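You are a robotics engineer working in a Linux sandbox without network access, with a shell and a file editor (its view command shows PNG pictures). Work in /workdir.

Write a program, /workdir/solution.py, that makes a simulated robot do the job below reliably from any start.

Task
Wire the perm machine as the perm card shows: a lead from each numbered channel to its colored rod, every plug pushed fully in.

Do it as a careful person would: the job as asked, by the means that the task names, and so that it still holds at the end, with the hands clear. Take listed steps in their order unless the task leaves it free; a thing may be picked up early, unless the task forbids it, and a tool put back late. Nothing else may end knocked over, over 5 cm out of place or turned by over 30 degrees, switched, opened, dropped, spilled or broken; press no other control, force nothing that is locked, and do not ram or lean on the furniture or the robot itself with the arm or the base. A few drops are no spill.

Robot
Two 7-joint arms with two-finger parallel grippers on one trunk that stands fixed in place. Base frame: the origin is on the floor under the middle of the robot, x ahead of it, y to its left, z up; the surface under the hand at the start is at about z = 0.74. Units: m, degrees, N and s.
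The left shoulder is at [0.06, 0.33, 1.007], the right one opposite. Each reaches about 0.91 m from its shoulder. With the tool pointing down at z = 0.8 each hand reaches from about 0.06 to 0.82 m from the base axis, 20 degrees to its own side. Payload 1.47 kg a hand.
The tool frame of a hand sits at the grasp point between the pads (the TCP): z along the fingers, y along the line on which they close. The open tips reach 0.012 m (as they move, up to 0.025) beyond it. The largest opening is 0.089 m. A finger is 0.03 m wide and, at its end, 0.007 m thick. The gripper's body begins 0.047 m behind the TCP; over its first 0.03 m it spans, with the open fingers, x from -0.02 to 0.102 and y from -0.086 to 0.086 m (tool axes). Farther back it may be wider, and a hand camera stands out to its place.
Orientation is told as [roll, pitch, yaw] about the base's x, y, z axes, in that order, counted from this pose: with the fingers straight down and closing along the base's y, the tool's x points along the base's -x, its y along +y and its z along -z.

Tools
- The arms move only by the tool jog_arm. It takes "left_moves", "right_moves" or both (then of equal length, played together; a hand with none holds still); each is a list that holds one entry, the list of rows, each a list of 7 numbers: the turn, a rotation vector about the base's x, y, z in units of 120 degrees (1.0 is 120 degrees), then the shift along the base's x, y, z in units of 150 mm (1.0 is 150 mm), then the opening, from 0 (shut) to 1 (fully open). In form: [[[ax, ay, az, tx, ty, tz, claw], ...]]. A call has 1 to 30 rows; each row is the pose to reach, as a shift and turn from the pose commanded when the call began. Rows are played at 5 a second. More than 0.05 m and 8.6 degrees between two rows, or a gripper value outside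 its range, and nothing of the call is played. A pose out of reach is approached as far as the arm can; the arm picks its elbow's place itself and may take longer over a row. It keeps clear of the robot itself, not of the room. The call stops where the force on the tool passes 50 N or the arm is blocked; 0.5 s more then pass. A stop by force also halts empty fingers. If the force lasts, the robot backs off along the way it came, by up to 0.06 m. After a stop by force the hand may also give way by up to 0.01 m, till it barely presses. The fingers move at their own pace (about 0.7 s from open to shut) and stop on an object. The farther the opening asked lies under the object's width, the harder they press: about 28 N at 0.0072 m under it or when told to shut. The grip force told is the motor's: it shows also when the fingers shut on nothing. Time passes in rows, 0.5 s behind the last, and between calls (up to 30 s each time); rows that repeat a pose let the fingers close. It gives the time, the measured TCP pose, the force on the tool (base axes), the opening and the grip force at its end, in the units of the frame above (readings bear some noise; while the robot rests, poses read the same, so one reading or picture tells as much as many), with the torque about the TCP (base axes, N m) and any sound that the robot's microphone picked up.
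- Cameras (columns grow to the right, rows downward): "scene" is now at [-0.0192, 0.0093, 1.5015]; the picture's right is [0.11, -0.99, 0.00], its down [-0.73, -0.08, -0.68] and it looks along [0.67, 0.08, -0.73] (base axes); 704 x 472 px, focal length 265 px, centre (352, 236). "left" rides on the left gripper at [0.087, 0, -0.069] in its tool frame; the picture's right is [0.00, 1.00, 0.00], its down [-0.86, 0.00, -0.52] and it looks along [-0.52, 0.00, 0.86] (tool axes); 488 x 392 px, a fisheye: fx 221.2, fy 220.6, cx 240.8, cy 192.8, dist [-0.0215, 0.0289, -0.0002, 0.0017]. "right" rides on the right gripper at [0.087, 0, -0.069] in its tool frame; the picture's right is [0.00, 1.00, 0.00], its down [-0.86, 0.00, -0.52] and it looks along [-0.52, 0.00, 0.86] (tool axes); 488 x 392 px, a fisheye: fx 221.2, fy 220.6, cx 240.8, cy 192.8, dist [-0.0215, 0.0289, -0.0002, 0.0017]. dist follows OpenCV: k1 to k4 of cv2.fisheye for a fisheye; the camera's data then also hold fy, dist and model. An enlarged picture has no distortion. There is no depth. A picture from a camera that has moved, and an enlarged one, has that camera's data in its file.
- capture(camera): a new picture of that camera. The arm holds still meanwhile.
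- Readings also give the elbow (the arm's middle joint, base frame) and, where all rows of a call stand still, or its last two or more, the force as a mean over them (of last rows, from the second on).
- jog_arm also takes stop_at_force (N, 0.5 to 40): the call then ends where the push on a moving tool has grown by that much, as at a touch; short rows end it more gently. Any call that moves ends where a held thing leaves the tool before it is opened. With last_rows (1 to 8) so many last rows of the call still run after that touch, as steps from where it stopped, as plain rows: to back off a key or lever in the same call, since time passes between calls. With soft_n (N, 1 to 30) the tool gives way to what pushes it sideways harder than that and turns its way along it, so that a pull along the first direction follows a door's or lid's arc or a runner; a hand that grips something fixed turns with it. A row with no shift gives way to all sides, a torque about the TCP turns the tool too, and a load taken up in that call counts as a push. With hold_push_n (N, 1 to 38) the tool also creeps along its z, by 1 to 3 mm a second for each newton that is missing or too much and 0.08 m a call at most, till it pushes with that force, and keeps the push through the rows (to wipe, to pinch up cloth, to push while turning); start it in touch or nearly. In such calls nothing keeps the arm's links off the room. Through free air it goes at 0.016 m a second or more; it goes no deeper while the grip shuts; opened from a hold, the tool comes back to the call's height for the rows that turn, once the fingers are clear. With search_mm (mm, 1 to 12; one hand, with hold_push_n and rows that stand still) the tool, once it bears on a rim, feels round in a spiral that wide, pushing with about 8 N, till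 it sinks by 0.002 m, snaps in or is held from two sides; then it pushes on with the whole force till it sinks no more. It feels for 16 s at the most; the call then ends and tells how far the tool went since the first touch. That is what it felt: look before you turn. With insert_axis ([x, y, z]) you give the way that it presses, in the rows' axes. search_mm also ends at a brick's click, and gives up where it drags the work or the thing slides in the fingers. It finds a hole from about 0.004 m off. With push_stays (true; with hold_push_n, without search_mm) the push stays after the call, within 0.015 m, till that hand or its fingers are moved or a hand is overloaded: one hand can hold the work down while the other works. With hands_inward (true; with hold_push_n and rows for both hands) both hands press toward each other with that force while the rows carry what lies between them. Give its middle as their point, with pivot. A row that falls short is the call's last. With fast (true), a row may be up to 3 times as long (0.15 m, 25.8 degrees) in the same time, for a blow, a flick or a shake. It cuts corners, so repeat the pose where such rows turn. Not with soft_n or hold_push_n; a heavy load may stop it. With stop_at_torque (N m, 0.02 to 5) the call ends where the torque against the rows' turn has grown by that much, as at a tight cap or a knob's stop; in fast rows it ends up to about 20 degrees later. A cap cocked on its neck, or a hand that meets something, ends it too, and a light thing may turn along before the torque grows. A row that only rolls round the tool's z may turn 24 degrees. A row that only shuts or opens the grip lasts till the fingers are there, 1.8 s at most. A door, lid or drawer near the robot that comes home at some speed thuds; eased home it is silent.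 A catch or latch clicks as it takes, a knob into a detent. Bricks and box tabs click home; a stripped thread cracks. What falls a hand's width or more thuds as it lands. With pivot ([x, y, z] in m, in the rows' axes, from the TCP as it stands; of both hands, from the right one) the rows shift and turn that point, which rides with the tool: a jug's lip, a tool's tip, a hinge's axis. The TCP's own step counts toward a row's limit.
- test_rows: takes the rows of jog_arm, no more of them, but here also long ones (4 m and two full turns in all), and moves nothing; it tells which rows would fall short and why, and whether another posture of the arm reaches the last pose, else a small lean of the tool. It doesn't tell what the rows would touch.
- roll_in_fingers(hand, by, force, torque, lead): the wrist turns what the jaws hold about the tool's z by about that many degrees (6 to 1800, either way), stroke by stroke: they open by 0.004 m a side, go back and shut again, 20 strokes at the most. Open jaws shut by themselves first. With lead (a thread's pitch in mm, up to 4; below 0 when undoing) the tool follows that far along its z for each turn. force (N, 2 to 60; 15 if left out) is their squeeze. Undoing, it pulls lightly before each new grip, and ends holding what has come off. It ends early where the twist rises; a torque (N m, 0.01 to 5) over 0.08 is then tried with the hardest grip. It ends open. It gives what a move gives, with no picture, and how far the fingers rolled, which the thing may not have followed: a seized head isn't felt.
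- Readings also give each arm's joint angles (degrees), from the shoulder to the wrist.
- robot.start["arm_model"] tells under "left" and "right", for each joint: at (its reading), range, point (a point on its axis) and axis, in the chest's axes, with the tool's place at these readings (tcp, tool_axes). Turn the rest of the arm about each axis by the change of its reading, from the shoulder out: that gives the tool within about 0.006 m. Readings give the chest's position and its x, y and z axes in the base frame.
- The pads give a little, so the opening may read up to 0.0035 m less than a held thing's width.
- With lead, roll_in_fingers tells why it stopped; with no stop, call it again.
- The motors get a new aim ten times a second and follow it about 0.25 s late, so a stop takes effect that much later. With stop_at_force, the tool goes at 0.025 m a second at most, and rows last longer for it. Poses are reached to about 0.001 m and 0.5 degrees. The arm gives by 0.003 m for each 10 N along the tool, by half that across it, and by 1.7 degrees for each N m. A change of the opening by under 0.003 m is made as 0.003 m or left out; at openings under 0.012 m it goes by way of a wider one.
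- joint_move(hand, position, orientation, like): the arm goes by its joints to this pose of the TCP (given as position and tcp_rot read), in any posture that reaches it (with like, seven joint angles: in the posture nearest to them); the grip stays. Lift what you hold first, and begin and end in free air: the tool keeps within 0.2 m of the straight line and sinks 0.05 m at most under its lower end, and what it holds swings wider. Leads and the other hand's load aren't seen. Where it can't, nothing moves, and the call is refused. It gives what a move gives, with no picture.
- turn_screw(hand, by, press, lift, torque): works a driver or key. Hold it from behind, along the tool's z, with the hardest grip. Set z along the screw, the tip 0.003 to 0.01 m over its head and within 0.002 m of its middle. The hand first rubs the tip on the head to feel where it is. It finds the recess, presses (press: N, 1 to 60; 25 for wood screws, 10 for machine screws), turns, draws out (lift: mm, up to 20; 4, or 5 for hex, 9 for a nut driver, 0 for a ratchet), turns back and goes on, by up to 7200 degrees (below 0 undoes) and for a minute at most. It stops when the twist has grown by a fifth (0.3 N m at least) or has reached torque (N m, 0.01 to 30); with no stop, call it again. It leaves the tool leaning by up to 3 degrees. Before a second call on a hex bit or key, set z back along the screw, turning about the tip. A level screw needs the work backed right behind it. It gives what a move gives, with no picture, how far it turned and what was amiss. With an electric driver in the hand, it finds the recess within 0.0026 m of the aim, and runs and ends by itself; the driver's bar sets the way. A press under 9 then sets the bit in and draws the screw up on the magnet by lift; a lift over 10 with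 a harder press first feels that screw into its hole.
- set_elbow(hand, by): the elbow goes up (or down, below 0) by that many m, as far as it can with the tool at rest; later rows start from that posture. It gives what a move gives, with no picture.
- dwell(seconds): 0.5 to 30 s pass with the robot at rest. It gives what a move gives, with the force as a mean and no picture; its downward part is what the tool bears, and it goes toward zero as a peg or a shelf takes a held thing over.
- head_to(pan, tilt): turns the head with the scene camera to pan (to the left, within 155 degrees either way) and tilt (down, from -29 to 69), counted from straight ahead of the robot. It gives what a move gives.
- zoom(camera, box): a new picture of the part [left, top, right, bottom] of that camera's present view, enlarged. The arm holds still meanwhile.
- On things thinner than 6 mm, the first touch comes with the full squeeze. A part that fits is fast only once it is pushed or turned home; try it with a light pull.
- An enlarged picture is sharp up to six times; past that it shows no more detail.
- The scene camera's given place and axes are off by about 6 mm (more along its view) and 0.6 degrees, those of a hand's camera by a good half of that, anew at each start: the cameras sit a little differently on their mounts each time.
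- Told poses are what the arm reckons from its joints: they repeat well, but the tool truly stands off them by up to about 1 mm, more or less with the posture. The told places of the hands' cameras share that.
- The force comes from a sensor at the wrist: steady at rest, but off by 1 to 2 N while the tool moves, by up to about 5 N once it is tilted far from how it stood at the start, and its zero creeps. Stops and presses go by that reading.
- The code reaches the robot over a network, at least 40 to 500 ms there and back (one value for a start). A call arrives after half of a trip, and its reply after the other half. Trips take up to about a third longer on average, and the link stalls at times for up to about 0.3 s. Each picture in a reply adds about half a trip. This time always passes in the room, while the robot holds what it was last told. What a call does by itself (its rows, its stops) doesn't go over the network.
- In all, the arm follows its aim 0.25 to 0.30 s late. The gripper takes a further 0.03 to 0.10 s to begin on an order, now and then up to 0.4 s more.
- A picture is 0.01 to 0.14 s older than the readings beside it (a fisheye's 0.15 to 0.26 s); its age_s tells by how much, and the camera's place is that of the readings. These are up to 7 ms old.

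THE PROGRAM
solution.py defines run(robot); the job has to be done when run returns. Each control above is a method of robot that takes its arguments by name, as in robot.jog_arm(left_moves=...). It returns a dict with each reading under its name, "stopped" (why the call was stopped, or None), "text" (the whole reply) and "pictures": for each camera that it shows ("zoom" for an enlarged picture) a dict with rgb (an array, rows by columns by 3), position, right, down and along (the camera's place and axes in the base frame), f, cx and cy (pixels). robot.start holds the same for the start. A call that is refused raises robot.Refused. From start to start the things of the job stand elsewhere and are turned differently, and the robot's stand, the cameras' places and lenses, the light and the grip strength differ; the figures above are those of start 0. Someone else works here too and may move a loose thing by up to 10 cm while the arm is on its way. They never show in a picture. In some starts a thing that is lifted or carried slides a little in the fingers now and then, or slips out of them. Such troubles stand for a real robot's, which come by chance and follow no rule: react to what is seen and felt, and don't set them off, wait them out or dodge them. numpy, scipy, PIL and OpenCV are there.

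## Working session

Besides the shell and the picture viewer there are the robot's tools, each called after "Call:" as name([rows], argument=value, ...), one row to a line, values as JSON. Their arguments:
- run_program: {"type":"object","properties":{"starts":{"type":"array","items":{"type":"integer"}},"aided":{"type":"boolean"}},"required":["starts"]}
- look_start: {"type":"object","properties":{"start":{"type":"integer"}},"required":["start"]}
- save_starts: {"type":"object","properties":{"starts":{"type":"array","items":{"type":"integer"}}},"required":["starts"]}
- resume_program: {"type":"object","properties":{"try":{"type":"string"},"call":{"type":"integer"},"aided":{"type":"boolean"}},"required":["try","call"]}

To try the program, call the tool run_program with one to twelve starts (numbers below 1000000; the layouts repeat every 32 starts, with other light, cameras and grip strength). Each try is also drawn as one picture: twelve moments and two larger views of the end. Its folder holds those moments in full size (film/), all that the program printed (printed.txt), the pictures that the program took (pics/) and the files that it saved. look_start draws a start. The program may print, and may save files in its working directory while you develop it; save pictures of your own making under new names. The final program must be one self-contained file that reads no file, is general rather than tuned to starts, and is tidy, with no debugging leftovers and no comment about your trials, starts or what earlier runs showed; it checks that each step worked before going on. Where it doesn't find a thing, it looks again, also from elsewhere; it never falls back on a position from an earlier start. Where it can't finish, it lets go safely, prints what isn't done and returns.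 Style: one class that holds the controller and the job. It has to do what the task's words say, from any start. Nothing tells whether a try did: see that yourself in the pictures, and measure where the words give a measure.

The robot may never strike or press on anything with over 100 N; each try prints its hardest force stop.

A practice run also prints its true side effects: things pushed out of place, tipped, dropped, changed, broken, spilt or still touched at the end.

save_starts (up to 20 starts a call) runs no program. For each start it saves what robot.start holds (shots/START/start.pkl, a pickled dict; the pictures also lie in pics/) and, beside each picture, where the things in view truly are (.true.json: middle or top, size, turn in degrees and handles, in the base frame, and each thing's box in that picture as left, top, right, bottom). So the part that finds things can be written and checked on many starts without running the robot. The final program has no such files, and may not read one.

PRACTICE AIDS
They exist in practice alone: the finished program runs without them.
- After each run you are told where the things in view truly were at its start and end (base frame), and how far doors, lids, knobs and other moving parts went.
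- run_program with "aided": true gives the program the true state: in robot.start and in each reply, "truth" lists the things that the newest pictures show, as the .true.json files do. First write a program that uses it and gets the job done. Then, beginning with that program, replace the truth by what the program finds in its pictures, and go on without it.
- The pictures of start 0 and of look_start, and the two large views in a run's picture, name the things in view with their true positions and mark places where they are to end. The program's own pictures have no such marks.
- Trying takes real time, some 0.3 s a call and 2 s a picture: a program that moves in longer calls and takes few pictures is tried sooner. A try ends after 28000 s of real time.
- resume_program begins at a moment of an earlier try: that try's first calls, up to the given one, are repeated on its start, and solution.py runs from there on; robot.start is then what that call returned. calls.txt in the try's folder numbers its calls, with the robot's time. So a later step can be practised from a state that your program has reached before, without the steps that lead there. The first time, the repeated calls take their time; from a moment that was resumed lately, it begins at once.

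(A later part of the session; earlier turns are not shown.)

```bash
cd /workdir && cat src/50_grasp.py src/60_wire.py
```

```text
    # ------------------------------------------------------------------ taking and laying down plugs

    def look_at(self, hand, plug):
        """Hover over a plug and measure it with the hand's camera."""
        self.opening[hand] = 0.03
        hovers = ((plug.place - axes[:, 2] * height, axes) for height in np.arange(0.085, 0.17, 0.01)
                  for axes in (self.tool(plug.heading, roll) for roll in (0, 8, -8, 16, -16)))
        pose = next((pose for pose in hovers if self.is_open(hand, pose, 0.03, 0.015)), None)
        if not pose:
            raise self.Setback("a plug is out of the hand's reach")
        self.travel({hand: pose})
        sheet = self.table_sheet([self.zoom(hand, [170, 115, 310, 255])], plug.place, (0.12, 0.12), 0.0004)
        sheet.plugs = self.find_plugs(sheet)

        def change(seen):
            return np.linalg.norm(seen.place - plug.place) / 0.035 + abs(self.wrap(seen.heading - plug.heading)) / 180

        seen = min(sheet.plugs, key=change, default=None)
        if not seen or change(seen) > 1:
            raise self.Setback("a plug was not where the head had seen it")
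        return sheet, seen

    def clutter(self, sheet, plug):
        """How high other things lie round a plug, on a grid along it and across it."""
        along, across = np.arange(-0.04, 0.0401, 0.0005), np.arange(-0.025, 0.0251, 0.0005)
        points = plug.place + along[:, None, None] * self.way(plug.heading) + across[:, None] * self.way(plug.heading + 90)
        pixels = self.pixel(sheet, points)
        bodies = np.zeros(sheet.dark.shape, np.float32)
        for other in sheet.plugs:
            if other is not plug:
                for polygon in self.outline(sheet, other.place, other.heading):
                    cv2.fillConvexPoly(bodies, np.int32(polygon + self.pixel(sheet, other.place)), 1.0)
        cords = ndimage.binary_opening(self.sample(sheet.light, pixels) > 0.3, iterations=1)
        heights = np.where(self.sample(bodies, pixels) > 0.5, 2 * PLUG_RADIUS, cords * CORD)
        body = (np.abs(along) < SHOULDER - 0.003)[:, None] & (np.abs(across) < PLUG_RADIUS)
        covered = (cords & body).sum(1) >= 6
        heights[covered] = np.maximum(heights[covered], cords[covered] * 2 * PLUG_RADIUS)
        heights[covered, len(across) // 2 - 17] = heights[covered, len(across) // 2 + 17] = 2 * PLUG_RADIUS
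        return along, across, heights

    def side_grasps(self, sheet, plug, failures):
        """Ways to take a plug by its sides, the best first. After a failure another part of it is preferred.

        Near the machine the hand rolls away from it, and beside a cord the fingers stop on top of that.
        """
        along, across, heights = self.clutter(sheet, plug)
        wish, plans = (0.0105, 0.0075, -0.012, 0.018)[failures % 4], []
        for behind, opening in product((0.018, 0.013, 0.0105, 0.0075, 0.0, -0.006, -0.012, -0.018), (LOOSE_OPENING, 0.018)):
            beside = (np.abs(across) > PLUG_RADIUS + 0.0007) & (np.abs(across) < opening / 2 + FINGER_END + 0.001)
            floor = heights[np.abs(along + behind) < FINGER_HALF + 0.001][:, beside].max()
            for yaw, roll in product((0, 12, -12), (0, 10, -10, 17, -17)):
                axes, gap = self.tool(plug.heading + yaw, roll), opening + abs(yaw) * 0.0005
                lowest = (gap / 2 + FINGER_END) * abs(axes[2, 1]) + min(floor, CORD)
                depth = (PLUG_RADIUS - lowest) / -axes[2, 2]
                firm = depth > 0.002 and 0.004 < behind < 0.014
                cost = (abs(behind - wish) * (1500 if failures else 200) + (opening < LOOSE_OPENING)
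                        + abs(yaw) * 0.6 + abs(roll) * 0.4 + floor * 2000 + 12 * (not firm))
                place = plug.place - self.way(plug.heading) * behind - axes[:, 2] * (FINGER_TIP - depth)
                if depth > -0.001:
                    plans.append(Record(cost=cost, firm=firm, pose=(place, axes), opening=gap, width=2 * PLUG_RADIUS,
                                        turn=0, on_table=not floor, leeway=max(depth - 0.001, 0.002),
                                        rise=0.0004 - (gap / 2 - PLUG_RADIUS) * abs(axes[2, 1])))
        return sorted(plans, key=lambda plan: plan.cost)

    def end_grasps(self, plug):
        """Ways to pinch a plug by the ends of its body, above pin and cord, with the hand's flat side to the machine."""
        heading = self.rows["left"].heading
        turn = self.wrap(plug.heading - heading)
        leaning = [self.turn(self.way(heading - 90) * lean) @ self.tool(heading) for lean in (0, 7, 13, 17)]
        return [Record(cost=50, firm=False, pose=(plug.place + axes @ [0.005, 0, -FINGER_TIP] + UP * 0.002, axes),
                       opening=0.038, width=2 * SHOULDER, turn=90 * np.sign(turn), on_table=False,
                       leeway=0.003, rise=0.002) for axes in leaning if abs(abs(turn) - 90) < 25]

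    def plan_grasp(self, hand, sheet, plug, failures=0):
        """The best way to take a plug, or None. Only a firm grasp is good for plugging in."""
        return next((plan for plan in self.side_grasps(sheet, plug, failures) + self.end_grasps(plug)
                     if self.is_open(hand, plan.pose, plan.opening, 0.003)), None)

    def touch_down(self, hand, pose):
        """Sink along the fingers till they touch, slowly near the pose; tells how far above it that was."""
        down = pose[1][:, 2]
        gaps = [*np.arange((pose[0] - self.aim[hand][0]) @ down - 0.003, 0.005, -0.003), *np.arange(0.005, -0.003, -0.0012)]
        self.play({hand: [(pose[0] - down * gap, pose[1]) for gap in gaps]}, stop_at_force=2.0)
        return (pose[0] - self.pose(hand)[0]) @ down

    def cord_start(self, view, middle, axis):
        """How far behind an expected plug's tail the dark plug ends and the light cord begins, or None."""
        steps, image = np.arange(-0.018, 0.0151, 0.0002), np.log(np.float32(view.rgb).mean(2) + 20)
        points = (middle + UP * CORD / 2 - (TAIL + steps)[:, None] * axis
                  + np.array([-0.001, 0.0, 0.001])[:, None, None] * np.cross(UP, axis))
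        level = self.sample(image, self.project(view, points) - 0.5).max(0) - np.median(image[:len(image) // 3])
        rise = ndimage.gaussian_filter1d(level, 2.5, order=1, mode="nearest")
        edges = [i for i in range(25, len(steps) - 13)
                 if rise[i] > 0.05 and level[i - 25:i - 4].max() < -0.1 and level[i + 4:i + 13].mean() > 0.1]
        return steps[max(edges, key=rise.__getitem__)] if edges else None

    def gauge(self, hand):
        """How far the held plug seems to sit behind its expected place in the fingers, or None."""
        view, (place, axes) = self.zoom(hand, [195, 165, 285, 255]), self.pose(hand)
        return self.cord_start(view, place + axes @ self.held[hand].middle, -axes[:, 0])

    def failures_at(self, plug):
        return sum(np.linalg.norm(place - plug.place) < 0.012 for place in self.troubles)

    def take(self, hand, plug):
        """Take a plug from the table and lift it; tells whether it is held fit for plugging in."""
        failures = self.failures_at(plug)
        self.troubles.append(plug.place)
        sheet, seen = self.look_at(hand, plug)
        plan = self.plan_grasp(hand, sheet, seen, failures)
        if not plan:
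            raise self.Setback("there is no room for the hand at a plug")
        place, axes = plan.pose
        self.opening[hand] = plan.opening
        self.travel({hand: (place - axes[:, 2] * 0.02, axes)})
        high = self.touch_down(hand, plan.pose)
        if high > plan.leeway:
            raise self.Setback("the fingers landed on something")
        self.grip(hand, 0.0, UP * plan.rise)
        if not -0.005 < self.width(hand) - plan.width < 0.009:
            raise self.Setback("the fingers did not close on a plug")
        middle = seen.place + UP * (high if plan.on_table and high < 0.002 else 0.0)
        held = self.held[hand] = Record(middle=(middle - self.pose(hand)[0]) @ axes * [1, 0, 1], turn=plan.turn,
                                        side=plug.side, far_end=plug.far_end)
        away = axes[:, 0] * (0.008 + 0.02 * bool(plan.turn)) - axes[:, 2] * [0.05, 0.05, 0]
        self.move({hand: self.shifted(hand, UP * 0.035 + away)}, step=0.012)
        if not self.held[hand]:
            raise self.Setback("a plug slipped out of the fingers")
        self.troubles.pop()
        return plan.firm and held.middle[2] < FINGER_TIP - 0.0015 and self.sits_well(hand)

    def sits_well(self, hand):
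        """Whether the plug sits in the fingers about as expected; allows for a small slide."""
        slid = self.gauge(hand) if self.held[hand] else None
        if slid is None or abs(slid) > 0.004 or abs(self.width(hand) - 2 * PLUG_RADIUS) > 0.0013:
            return False
        self.held[hand].middle[0] += slid
        return -0.016 < self.held[hand].middle[0] < -0.002

    def holding(self, hand, middle, axes):
        """The pose with these tool axes that puts the held plug's middle at a place."""
        if not self.held[hand]:
            raise self.Setback("a plug slipped out of the fingers")
        return middle - axes @ self.held[hand].middle, axes

    def free_spot(self, hand, wish):
        """Where, near a wish, the held plug can lie on bare table with its cord drawn out: place and heading."""
        held, taken = self.held[hand], np.float32(~self.table.bare)
        spots = np.array([self.bench(back, left * OUTWARD[held.side]) + UP * PLUG_RADIUS
                          for back in np.arange(0.05, 0.32, 0.005) for left in np.arange(0.05, 0.5, 0.01)])
        clutter = 1.5 * cv2.blur(taken, (51, 17)) + 0.7 * cv2.blur(taken, (61, 41))
        cost = (np.linalg.norm((spots - wish)[:, :2], axis=1) + self.sample(clutter, self.pixel(self.table, spots))
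                + 3 * np.maximum(self.burial(spots, self.served()) + 0.015, 0) + 0.5 * np.maximum(self.burial(spots), 0)
                + 10 * np.maximum(0.075 - np.array([self.inset(spot) for spot in spots]), 0))
        headings = np.full(len(spots), self.across(held.side))
        fixed_end = self.pose(OTHER[hand])[0] if self.held[OTHER[hand]] else self.anchor(held.side)
        far_end = held.far_end if fixed_end is None else fixed_end
        if far_end is not None:
            excess = np.linalg.norm(spots - far_end, axis=1) - self.cord_length
            cost += (0.7 if fixed_end is None else 20) * np.maximum(excess, 0) + 0.7 * np.maximum(-0.04 - excess, 0)
            headings += np.clip(self.wrap([self.heading(spot - far_end) for spot in spots] - headings), -30, 30)
        for k in np.argsort(cost):
            place, axes = self.holding(hand, spots[k], self.tool(headings[k] - held.turn))
            if all(self.is_open(hand, (place - self.way(headings[k]) * run, axes), 0.03, 0.012) for run in (0, RUN_UP)):
                return spots[k], headings[k]
        raise self.Setback("there is no free place for a plug")

    def lay_down(self, hand, wish=None):
        """Put the held plug on a free spot, pin first so that the cord trails straight; gives the spot."""
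        spot, heading = self.free_spot(hand, self.aim[hand][0] if wish is None else wish)
        place, axes = self.holding(hand, spot, self.tool(heading - self.held[hand].turn))
        place[2] = max(place[2], TABLE + FINGER_TIP)
        self.travel({hand: (place + UP * 0.03 - self.way(heading) * RUN_UP, axes)}, step=0.02)
        self.travel({hand: (place + UP * 0.02, axes)}, step=0.015)
        self.touch_down(hand, (place, axes))
        self.let_go(hand)
        return spot

    def let_go(self, hand):
        self.held[hand] = None
        self.grip(hand, max(LOOSE_OPENING, self.width(hand) + 0.006))
        self.move({hand: self.shifted(hand, -self.aim[hand][1][:, 2] * 0.05)}, step=0.015)

    # ------------------------------------------------------------------ plugging in

    def tug(self, hands, anchor=None):
        """Pull two held plugs apart, or one away from a seated plug's tail; tells whether a cord joins them."""
        if anchor is None:
            back, left = self.on_bench(np.mean([self.aim[hand][0] for hand in hands], 0))
            origin = self.bench(np.clip(back, 0.085, 0.26), np.clip(left, -0.1, 0.1)) + UP * 0.05
            origin[0] = max(origin[0], 0.34)
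            headings, slack = {hand: self.across(hand) for hand in hands}, 0.02
        else:
            origin = anchor + UP * 0.015
            headings, slack = {hand: self.across(hand) + 20 * OUTWARD[hand] for hand in hands}, 0.06

        def poses(length):
            return {hand: self.holding(hand, origin + self.way(heading) * (length / len(hands) + TAIL), self.tool(heading))
                    for hand, heading in headings.items()}

        self.travel(poses(self.cord_length - 2 * slack), step=0.02)
        zero = {hand: self.force(hand) for hand in hands}
        for length in np.arange(-slack, 0.04, 0.005) + self.cord_length:
            self.move(poses(length), step=0.005, rows=2)
            pulls = [(zero[hand] - self.force(hand)) @ self.way(headings[hand]) for hand in hands]
            if max(pulls) > 2.0:
                break
        self.move(poses(length - 0.05), step=0.012)
        return min(pulls) > 1.2

    def jack_tool(self, hand, k):
        """Tool axes for work at a jack: upright, or rolled toward the shoulder where the arm is too short for that."""
        row = self.rows[hand]
        for roll in range(0, 31, 3):
            axes = self.tool(row.heading, -roll * OUTWARD[hand])
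            if self.stretch(hand, row.jacks[k] + axes @ [PIN, 0, PLUG_RADIUS - FINGER_TIP], axes) < STRETCH[1]:
                break
        return axes

    def push(self, hand, line, limit, end):
        """Push along a jack's axis, step by step, with the tool held on a line.

        The arm gives under the load, also sideways; each step scales up what it gave in the last.
        Yields the depth and the load after each step, and stops at the load limit or the end depth.
        """
        place, axes = line
        ahead, zero = -axes[:, 0], self.force(hand)
        depth, load, aside = (self.pose(hand)[0] - place) @ ahead, 0.0, np.zeros(3)
        for _ in range(25):
            lead, spin = self.aim[hand][0] - self.pose(hand)[0], self.turn_between(self.pose(hand)[1], self.aim[hand][1])
            step = 0.002 if load < 1.5 else min(0.0035, max(limit + 1 - load, 2) * 0.0005)
            if load > 6 and lead @ ahead > 0.002:
                growth = 1 + step / (lead @ ahead)
                lead, spin = (lead + 0.0003 * aside) * growth, spin * growth
            else:
                reach = max(lead @ ahead, 0) + step
                lead, spin = (ahead + UP * 0.4 * (load > 1.5)) * reach, axes[:, 1] * -150 * reach * (load > 1.5)
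            finished = self.move({hand: (place + ahead * depth + lead, self.turn(spin) @ axes)})
            felt = self.force(hand) - zero
            depth, load = (self.pose(hand)[0] - place) @ ahead, -felt @ ahead
            aside = felt + ahead * load
            yield depth, load
            if load > limit or depth > end or not finished:
                return

    def ease(self, hand, axes):
        """Take the load off a hand without moving it."""
        self.move({hand: (self.pose(hand)[0], axes)}, rows=2)

    def push_in_grip(self, hand, line):
        """Push the held plug from a line that starts with its pin at the jack.

        Tells how far it got: 'missed', 'started', 'snapped' or 'home'.
        """
        touch, last, snapped = None, -np.inf, False
        end = PIN + min(0.002, SHOULDER - self.held[hand].middle[0] - HAND_BACK)
        for depth, load in self.push(hand, line, 32.0, end):
            snapped |= "snap" in self.reply["text"]
            if touch is None and load > 1.5:
                touch = depth
            if not self.held[hand] or (touch is None and depth > 0.006):
                return "missed"
            if snapped and load > 17 and depth - last < 0.0005:
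                return "home"
            if not snapped and load > 11 and depth - touch < 0.0007:
                return "missed"
            last = depth
        return "snapped" if snapped else "started"

    def push_from_behind(self, hand, k, snapped):
        """Shut the fingers behind the body of a plug that stands in its jack, and push it home."""
        row = self.rows[hand]
        axes, ahead = self.jack_tool(hand, k), self.way(row.heading)
        place = row.jacks[k] + self.jack_error[hand] + axes @ [2 * SHOULDER + FINGER_HALF, 0, PLUG_RADIUS - FINGER_TIP - 0.001]
        self.opening[hand] = LOOSE_OPENING
        self.go({hand: (place - ahead * 0.009, axes)}, step=0.01)
        self.grip(hand, 0.0)
        if self.width(hand) > 0.0045:
            last = -np.inf
            for depth, load in self.push(hand, (place, axes), 43.0, 0.003):
                snapped |= "snap" in self.reply["text"]
                if load > 20 and depth - last < 0.0005 and (snapped or depth > -0.0015):
                    break
                last = depth
            self.ease(hand, axes)
        self.grip(hand, LOOSE_OPENING)

    def standing_out(self, hand, k):
        """Look at a jack from above: by how much its plug stands out, or None if there is none."""
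        row = self.rows[hand]
        ahead, middle = self.way(row.heading), row.jacks[k] + self.jack_error[hand] - self.way(row.heading) * SHOULDER
        axes = self.jack_tool(hand, k)
        for back in (0.03, 0.045):
            self.go({hand: (middle + axes @ [back, 0, -0.075], axes)}, step=0.02)
            out = self.cord_start(self.zoom(hand, [190, 130, 290, 250]), middle, ahead)
            if out is not None:
                return out
        return None

    def confirm(self, hand, k):
        """Check that a plug is home, and push it again if it stands out."""
        for pushes_left in (2, 1, 0):
            out = self.standing_out(hand, k)
            self.proud.discard((hand, k))
            if out is None:
                self.seated[hand].discard(k)
                raise self.Setback("a plug did not stay in its jack")
            self.seated[hand].add(k)
            if out < (0.002 if pushes_left == 2 else 0.003):
                return
            self.proud.add((hand, k))
            if pushes_left:
                self.push_from_behind(hand, k, snapped=out < 0.0045 and pushes_left == 2)

    def before(self, hand, k, gap, up=0.0):
        """The pose that holds the plug's pin a gap before a jack."""
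        row = self.rows[hand]
        middle = row.jacks[k] + self.jack_error[hand] - self.way(row.heading) * (gap + PIN + SHOULDER) + UP * up
        return self.holding(hand, middle, self.jack_tool(hand, k))

    def check_grip(self, hand):
        if not self.sits_well(hand):
            raise self.Setback("a plug slid or slipped in the fingers")

    def plug_in(self, hand, k):
        """Push the held plug into a jack, feeling round for it if the pin meets the rim."""
        self.go({hand: self.before(hand, k, 0.015)}, step=0.02)
        self.check_grip(hand)
        for left, up in ((0, 0), (0, -1), (0, 1), (1, 0), (-1, 0), (0, -2), (1, -1), (-1, -1), (1, 1), (-1, 1)):
            place, axes = self.before(hand, k, 0.0)
            ahead, place = -axes[:, 0], place + axes @ [0, left, -up] * 0.003
            self.go({hand: (place - ahead * 0.003, axes)}, step=0.006)
            result = self.push_in_grip(hand, (place, axes))
            self.ease(hand, axes)
            if result != "missed":
                break
            self.move({hand: (place - ahead * 0.005, axes)}, step=0.004)
        else:
            raise self.Setback("a pin did not find its jack")
        aside = (self.pose(hand)[0] - self.before(hand, k, 0.0)[0]) @ axes[:, 1]
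        self.jack_error[hand] += 0.5 * np.clip(aside, -0.002, 0.002) * axes[:, 1]
        self.held[hand] = None
        self.seated[hand].add(k)
        self.grip(hand, LOOSE_OPENING)
        if result != "home":
            self.push_from_behind(hand, k, snapped=result == "snapped")
        self.confirm(hand, k)
```

```bash
cd /workdir && cat src/70_job.py src/90_tail.py devbase.py; cat t17.py
```

```text
    # ------------------------------------------------------------------ the job

    def open_leads(self):
        """The jacks, by hand, of each lead of the card that is not yet plugged in at both ends.

        Inner ones come first, so that wired cords cover as little of the table as can be.
        """
        leads = [{"left": k, "right": rod} for k, rod in enumerate(self.rod_of)]
        return sorted((jacks for jacks in leads if any(k not in self.seated[hand] for hand, k in jacks.items())),
                      key=lambda jacks: max(JACKS - 0.5 - jacks["left"], jacks["right"]))

    def served(self):
        """The jacks, by hand, that have their plugs or are the next to get them."""
        return {hand: self.seated[hand] | {jacks[hand] for jacks in self.open_leads()[:1]} for hand in HANDS}

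    def unfinished(self):
        """For a lead that is plugged in at one end only: the hand for its loose end, and its jacks."""
        return next(((hand, jacks) for jacks in self.open_leads() for hand in HANDS
                     if jacks[OTHER[hand]] in self.seated[OTHER[hand]]), None)

    def anchor(self, hand):
        """Where the cord leaves the seated plug of a lead that this hand has to finish, or None."""
        loose, jacks = self.unfinished() or (None, None)
        if loose != hand:
            return None
        row = self.rows[OTHER[hand]]
        return row.jacks[jacks[OTHER[hand]]] - self.way(row.heading) * (SHOULDER + TAIL)

    def take_firmly(self, hand, plug):
        if not self.take(hand, plug):
            raise self.Setback("a plug lay awkwardly and has to be laid down afresh")

    def hand_for(self, plug):
        """A hand that can take a plug, that of its own side if it can, or None."""
        return next((hand for hand in (plug.side, OTHER[plug.side]) if self.plan_grasp(hand, self.table, plug)), None)

    def relocate(self, plug):
        hand = self.hand_for(plug) or plug.side
        self.take(hand, plug)
        self.lay_down(hand)

    def drag(self, plug):
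        """Lift one plug high, which draws out a hidden or hemmed-in far end."""
        hand = plug.side = self.hand_for(plug) or plug.side
        self.take(hand, plug)
        self.held[hand].far_end = None
        foot = self.bench(0.24, (0.33, 0.2)[self.idle % 2] * OUTWARD[hand])
        self.travel({hand: (foot + UP * 0.1, self.tool(self.across(hand)))}, step=0.02)
        self.move({hand: self.shifted(hand, UP * (0.25, 0.38, 0.38)[self.idle % 3])}, step=0.02, stop_at_force=5.0)
        if not self.held[hand]:
            raise self.Setback("a plug slipped out of the fingers")
        self.lay_down(hand, self.bench(0.2, 0.44 * OUTWARD[hand]))

    def finish(self, leads):
        """Plug in the loose end of a lead whose other end is seated."""
        hand, jacks = self.unfinished()
        anchor = self.anchor(hand)

        def doubt(plug):
            paired = any(lead.doubt < 100 and lead.plugs[plug.side] is plug for lead in leads)
            tried = any(np.linalg.norm(np.subtract(pair, [anchor, plug.place]), axis=1).max() < 0.03
                        for pair in self.strangers)
            too_far = np.linalg.norm(plug.place - anchor) > self.cord_length + TAIL + 0.02
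            return np.linalg.norm(plug.place - self.last_held[hand]) + 0.3 * paired + tried + 2 * too_far

        plug = min(self.table.plugs, key=doubt)
        plug.side = hand
        if self.hand_for(plug) != hand:
            self.relocate(plug)
            return
        self.take_firmly(hand, plug)
        if self.tug([hand], anchor):
            self.travel({hand: self.before(hand, jacks[hand], 0.06, 0.015)}, step=0.025)
            self.plug_in(hand, jacks[hand])
        else:
            self.strangers.append((anchor, self.lay_down(hand)))

    def wire(self, lead, jacks):
        """Take both ends of a lead, the more awkward one first, prove that they belong together, and plug them in."""
        second, first = sorted(HANDS, key=lambda hand: self.plan_grasp(hand, self.table, lead.plugs[hand]).cost)
        self.take_firmly(first, lead.plugs[first])
        self.make_way(first, lead.plugs[second].place, 0.32)
        self.take_firmly(second, lead.plugs[second])
        if not self.tug(HANDS):
            self.strangers.append([self.lay_down(hand) for hand in HANDS])
            return
        goals = {hand: self.before(hand, jacks[hand], 0.06, 0.015) for hand in HANDS}
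        crowding = max(0.24 - np.linalg.norm(goals["left"][0] - goals["right"][0]), 0)
        goals["right"] = (goals["right"][0] + self.way(self.across("right")) * crowding, goals["right"][1])
        self.travel(goals, step=0.025)
        self.check_grip("right")
        self.plug_in("left", jacks["left"])
        self.make_way("left", self.rows["right"].jacks[jacks["right"]], 0.22)
        self.plug_in("right", jacks["right"])

    def make_way(self, hand, place, distance):
        """Move a hand outward till it is at least a distance to the side of a place."""
        outward = self.way(self.across(hand))
        lack = distance - (self.aim[hand][0] - place) @ outward
        if lack > 0:
            self.travel({hand: self.shifted(hand, outward * lack + UP * 0.03)}, step=0.02)

    def urgency(self, lead):
        """A lead is wired early if it lies near the machine, and above all where wired cords will hang."""
        places = np.array([plug.place for plug in lead.plugs.values()])
        return 2 * max(*self.burial(places), 0) - self.on_bench(places)[0].min() - 0.0002 * lead.doubt

    def free_up(self, lead):
        """Shift a lead if a hand cannot take its end where that lies; tells whether that was needed."""
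        for hand, plug in lead.plugs.items():
            if self.failures_at(plug) % 3 == 2 or not self.hand_for(plug):
                self.troubles.append(plug.place)
                self.drag(lead.plugs[OTHER[hand]])
                return True
            if self.hand_for(plug) != hand:
                self.relocate(plug)
                return True
        return False

    def start_lead(self, leads):
        """Wire the first of the leads, once the others' plugs are clear of where its cord will hang."""
        for lead, hand in product(leads[1:] if self.idle < 7 else [], HANDS):
            if self.burial(lead.plugs[hand].place, self.served()) > 0.01:
                if not self.free_up(lead):
                    self.relocate(lead.plugs[hand])
                return
        lead = leads[self.idle % len(leads) if self.idle > 10 else 0]
        if not self.free_up(lead):
            self.wire(lead, self.open_leads()[0])

    def advance(self):
        """Look at the table and take the job one step further."""
        leads, plugs = sorted(self.survey(), key=self.urgency, reverse=True), self.table.plugs
        at_edge = [plug for plug in plugs if self.inset(plug.place) < 0.025 and self.failures_at(plug) < 2]
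        odd = [plug for plug in plugs if plug.far_end is None]
        if not plugs:
            raise self.Setback("no loose plug was found")
        if at_edge:
            self.relocate(at_edge[0])
        elif self.unfinished():
            self.finish(leads)
        elif odd and (not leads or self.idle < 3):
            self.drag(min(odd, key=self.failures_at))
        else:
            self.start_lead(leads)

    def inspect(self):
        """Look at every plug once more, since later work may have pulled at it."""
        for hand in HANDS:
            for k in range(JACKS)[::int(OUTWARD[hand])]:
                self.confirm(hand, k)
            self.park([hand])

    def free_hands(self):
        """Lay down what the hands hold and raise them."""
        for hand in HANDS:
            with suppress(self.Setback, self.robot.Refused):
                if self.held[hand]:
                    self.lay_down(hand)
            with suppress(self.robot.Refused):
                if self.held[hand] or self.aim[hand][0][2] < TABLE + 0.1:
                    self.let_go(hand)

    def run(self):
        """Work till all is wired and checked, or till many rounds in a row have gained nothing."""
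        most, checked = 0, False
        while not checked and self.idle < 18:
            try:
                if not self.rod_of:
                    self.learn_equipment()
                if self.open_leads():
                    self.advance()
                if not self.open_leads():
                    self.inspect()
                    checked = True
            except (self.Setback, self.robot.Refused) as setback:
                print("Setback:", setback)
                self.free_hands()
            count = sum(map(len, self.seated.values()))
            most, self.idle = max(most, count), 0 if count > most else self.idle + 1
        with suppress(self.Setback, self.robot.Refused):
            self.park()
        self.report(checked)

    def report(self, checked):
        if not self.rod_of:
            print("Not done: the machine, the rods and the card could not be made out.")
        for jacks in self.open_leads():
            print(f"Not done: channel {jacks['left'] + 1} is not wired to rod {jacks['right'] + 1} from the left.")
        for hand, k in sorted(self.proud):
            print(f"Not done: the plug in {'channel' if hand == 'left' else 'rod'} {k + 1} is not fully in.")
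        if checked and not self.proud:
            print("All leads are wired as the card shows.")
        elif self.rod_of and not self.open_leads() and not checked:
            print("Not done: the last look at the plugs.")


def run(robot):
    PermWiring(robot).run()

# ---------------- development only
import pickle, time, traceback, functools, inspect
_f=open('log.txt','w')
np.set_printoptions(precision=4,suppress=True,linewidth=220)
def say(*a):
    print_(*a,file=_f); _f.flush()
import builtins
print_=builtins.print
print=lambda *a: say('PRINT',*a)
def extra(r): return [l for l in r['text'].split('\n') if not l.startswith(('left','right','chest','head','clock'))]
class Spy:
    def __init__(s,robot): s.r=robot; s.start=robot.start; s.Refused=robot.Refused; s.n=0; s.elbow=0; s.j1=0; s.last=robot.start
    def __getattr__(s,name):
        def call(**kw):
            r=getattr(s.r,name)(**kw)
            if name!='test_rows':
                s.n+=1; s.last=r if 'clock' in r else s.last
            if 'right_elbow' in r: s.elbow=min(s.elbow,r['right_elbow'][1]); s.j1=min(s.j1,r['right_joint angles'][0])
            x=[l for l in extra(r) if not l.startswith(('hardest','stops so far','stopped in','picture','zoom','scene'))]
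            if r.get('stopped') and 'as much as was asked' not in r['stopped']: say('   !!STOP',s.n,r['stopped'][:150])
            if x and name=='jog_arm': say('   **',s.n,x)
            return r
        return call
def brief(x):
    if isinstance(x,Record): return '{'+' '.join(f'{k}={brief(v)}' for k,v in vars(x).items() if k in('place','heading','score','firm','cost','turn','opening','doubt','plugs'))+'}' if not hasattr(x,'rgb') else 'img'
    if isinstance(x,dict): return '{'+' '.join(brief(v) for v in x.values())+'}'
    if isinstance(x,(list,tuple)): return '['+' '.join(map(brief,x))+']'
    if isinstance(x,np.ndarray): return 'R' if x.ndim>1 else '('+','.join(f'{v:.4f}' for v in x)+')'
    if isinstance(x,(float,np.floating)): return f'{x:.4g}'
    return str(x)
def instrument(J,D):
    R=J.robot
    def wrap(name,args=True):
        f=getattr(J,name)
        def g(*a,**k):
            n=R.n
            try: r=f(*a,**k)
            except J.Setback as e:
                say(f'{n}-{R.n} t{J.reply["clock"]} {name}',brief(a) if args else '','SETBACK',e,*([(brief(J.pose(h)[0]),J.reply[h+'_tcp_rot'],J.reply[h+'_joint angles']) for h in a[0]] if name=='go' else [])); raise
            if name!='go' and not (name=='plan_grasp' and a[1] is J.table and r): say(f'{n}-{R.n} t{J.reply["clock"]} {name}',brief(a) if args else '','->',brief(r),*(['w',J.width(a[0])] if name in('gauge','take') else []))
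            return r
        setattr(J,name,g)
    for n in ('wire','look_at','plan_grasp','touch_down','gauge','take','lay_down','tug','push_in_grip','push_from_behind','standing_out','plug_in','measure_row','finish','drag','relocate','search','go'): wrap(n,n not in('plan_grasp','finish','search'))
    z=J.zoom
    def zoom(c,b):
        v=z(c,b); v.n=R.n; v.caller=inspect.stack()[1].function; v.reply={k:x for k,x in J.reply.items() if k not in('pictures','text','arm_model')}; v.seated={h:set(x) for h,x in J.seated.items()}; v.held=dict(J.held); D['views'].append(v); return v
    J.zoom=zoom
    sv=J.survey
    def survey():
        L=sv(); D['state'][R.n]=pickle.dumps({k:v for k,v in vars(J).items() if not callable(v) and k not in('robot','reply','table')})
        say(f'== {R.n} t{J.reply["clock"]} survey',len(J.table.plugs),brief(J.cord_length),[round(l.doubt) for l in L],J.seated); return L
    J.survey=survey
    pl=J.play
    def play(paths,**k):
        r=pl(paths,**k); c=[f.function for f in inspect.stack(0)[1:8]]
        f={h:np.linalg.norm(J.force(h)) for h in paths}
        if 'push' not in c and 'ease' not in c and 'touch_down' not in c and max(f.values())>(2.0 if 'tug' in c else 4.0): say('   force',R.n,[x for x in c if x not in('g','move','go','<genexpr>')][:2],{h:J.force(h).round(1).tolist() for h in paths})
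        return r
    J.play=play
    ps=J.push
    def push(h,line,*a,**k):
        out=[]
        try:
            for d,l in ps(h,line,*a,**k):
                o=(J.pose(h)[0]-line[0])*1000; out.append(f'{d*1000:.1f}/{l:.0f}'+('S' if 'snap' in J.reply['text'] else '')); yield d,l
        finally: say('   push',h,' '.join(out),'off',np.round(o[1:],1),'w',J.width(h),J.reply[h+'_joint angles'])
    J.push=push
def run(robot):
    R=Spy(robot); J=PermWiring(R); D={'views':[],'state':{}}; instrument(J,D)
    try: (body(J) if 'body' in globals() else J.run())
    except Exception: say(traceback.format_exc())
    say('END',J.seated,'elbow',R.elbow,'j1',R.j1,'rows',[J.rows[h].jacks[[0,-1],:2].ravel() for h in J.rows],J.mount,J.jack_error)
    D['rows']=J.rows; D['mount']=J.mount
    for v in D['views']: v.rgb=cv2.imencode('.jpg',v.rgb,[1,97,cv2.IMWRITE_JPEG_SAMPLING_FACTOR,cv2.IMWRITE_JPEG_SAMPLING_FACTOR_444])[1]
    pickle.dump(D,open('log.pkl','wb'))
def restore(J,run,n):
    D=pickle.load(open(f'/workdir/runs/{run}/log.pkl','rb'))
    S=pickle.loads(D['state'][max(k for k in D['state'] if k<=n)])
    for k in ('aim','opening'): S.pop(k)
    vars(J).update(S)
# gauge views with the sampled line: t17.py run n...
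import sys
from t6 import *
J,D=load(sys.argv[1]); ims=[]
for v in D['views']:
    if str(v.n) in sys.argv[2:]:
        J.reply=v.reply; p,a=J.pose(v.camera); m=p+a@v.held[v.camera].middle if v.held[v.camera] else None
        im=v.rgb[:,:,::-1].copy()
        if m is not None:
            for s in (-0.018,0,0.015): cv2.drawMarker(im,tuple(np.int32(J.project(v,m+UP*CORD/2+(TAIL+s)*a[:,0]))),(0,0,255),0,10)
            print(v.n,v.held[v.camera].middle,J.cord_start(v,m,-a[:,0]),v.reply[v.camera+'_tcp_rot'])
        im=cv2.resize(im,(300,300)); cv2.putText(im,f'{v.n}',(5,20),0,0.6,(0,255,255),2); ims.append(im)
mont(ims,'pics/b.png',min(5,len(ims)),1)
```

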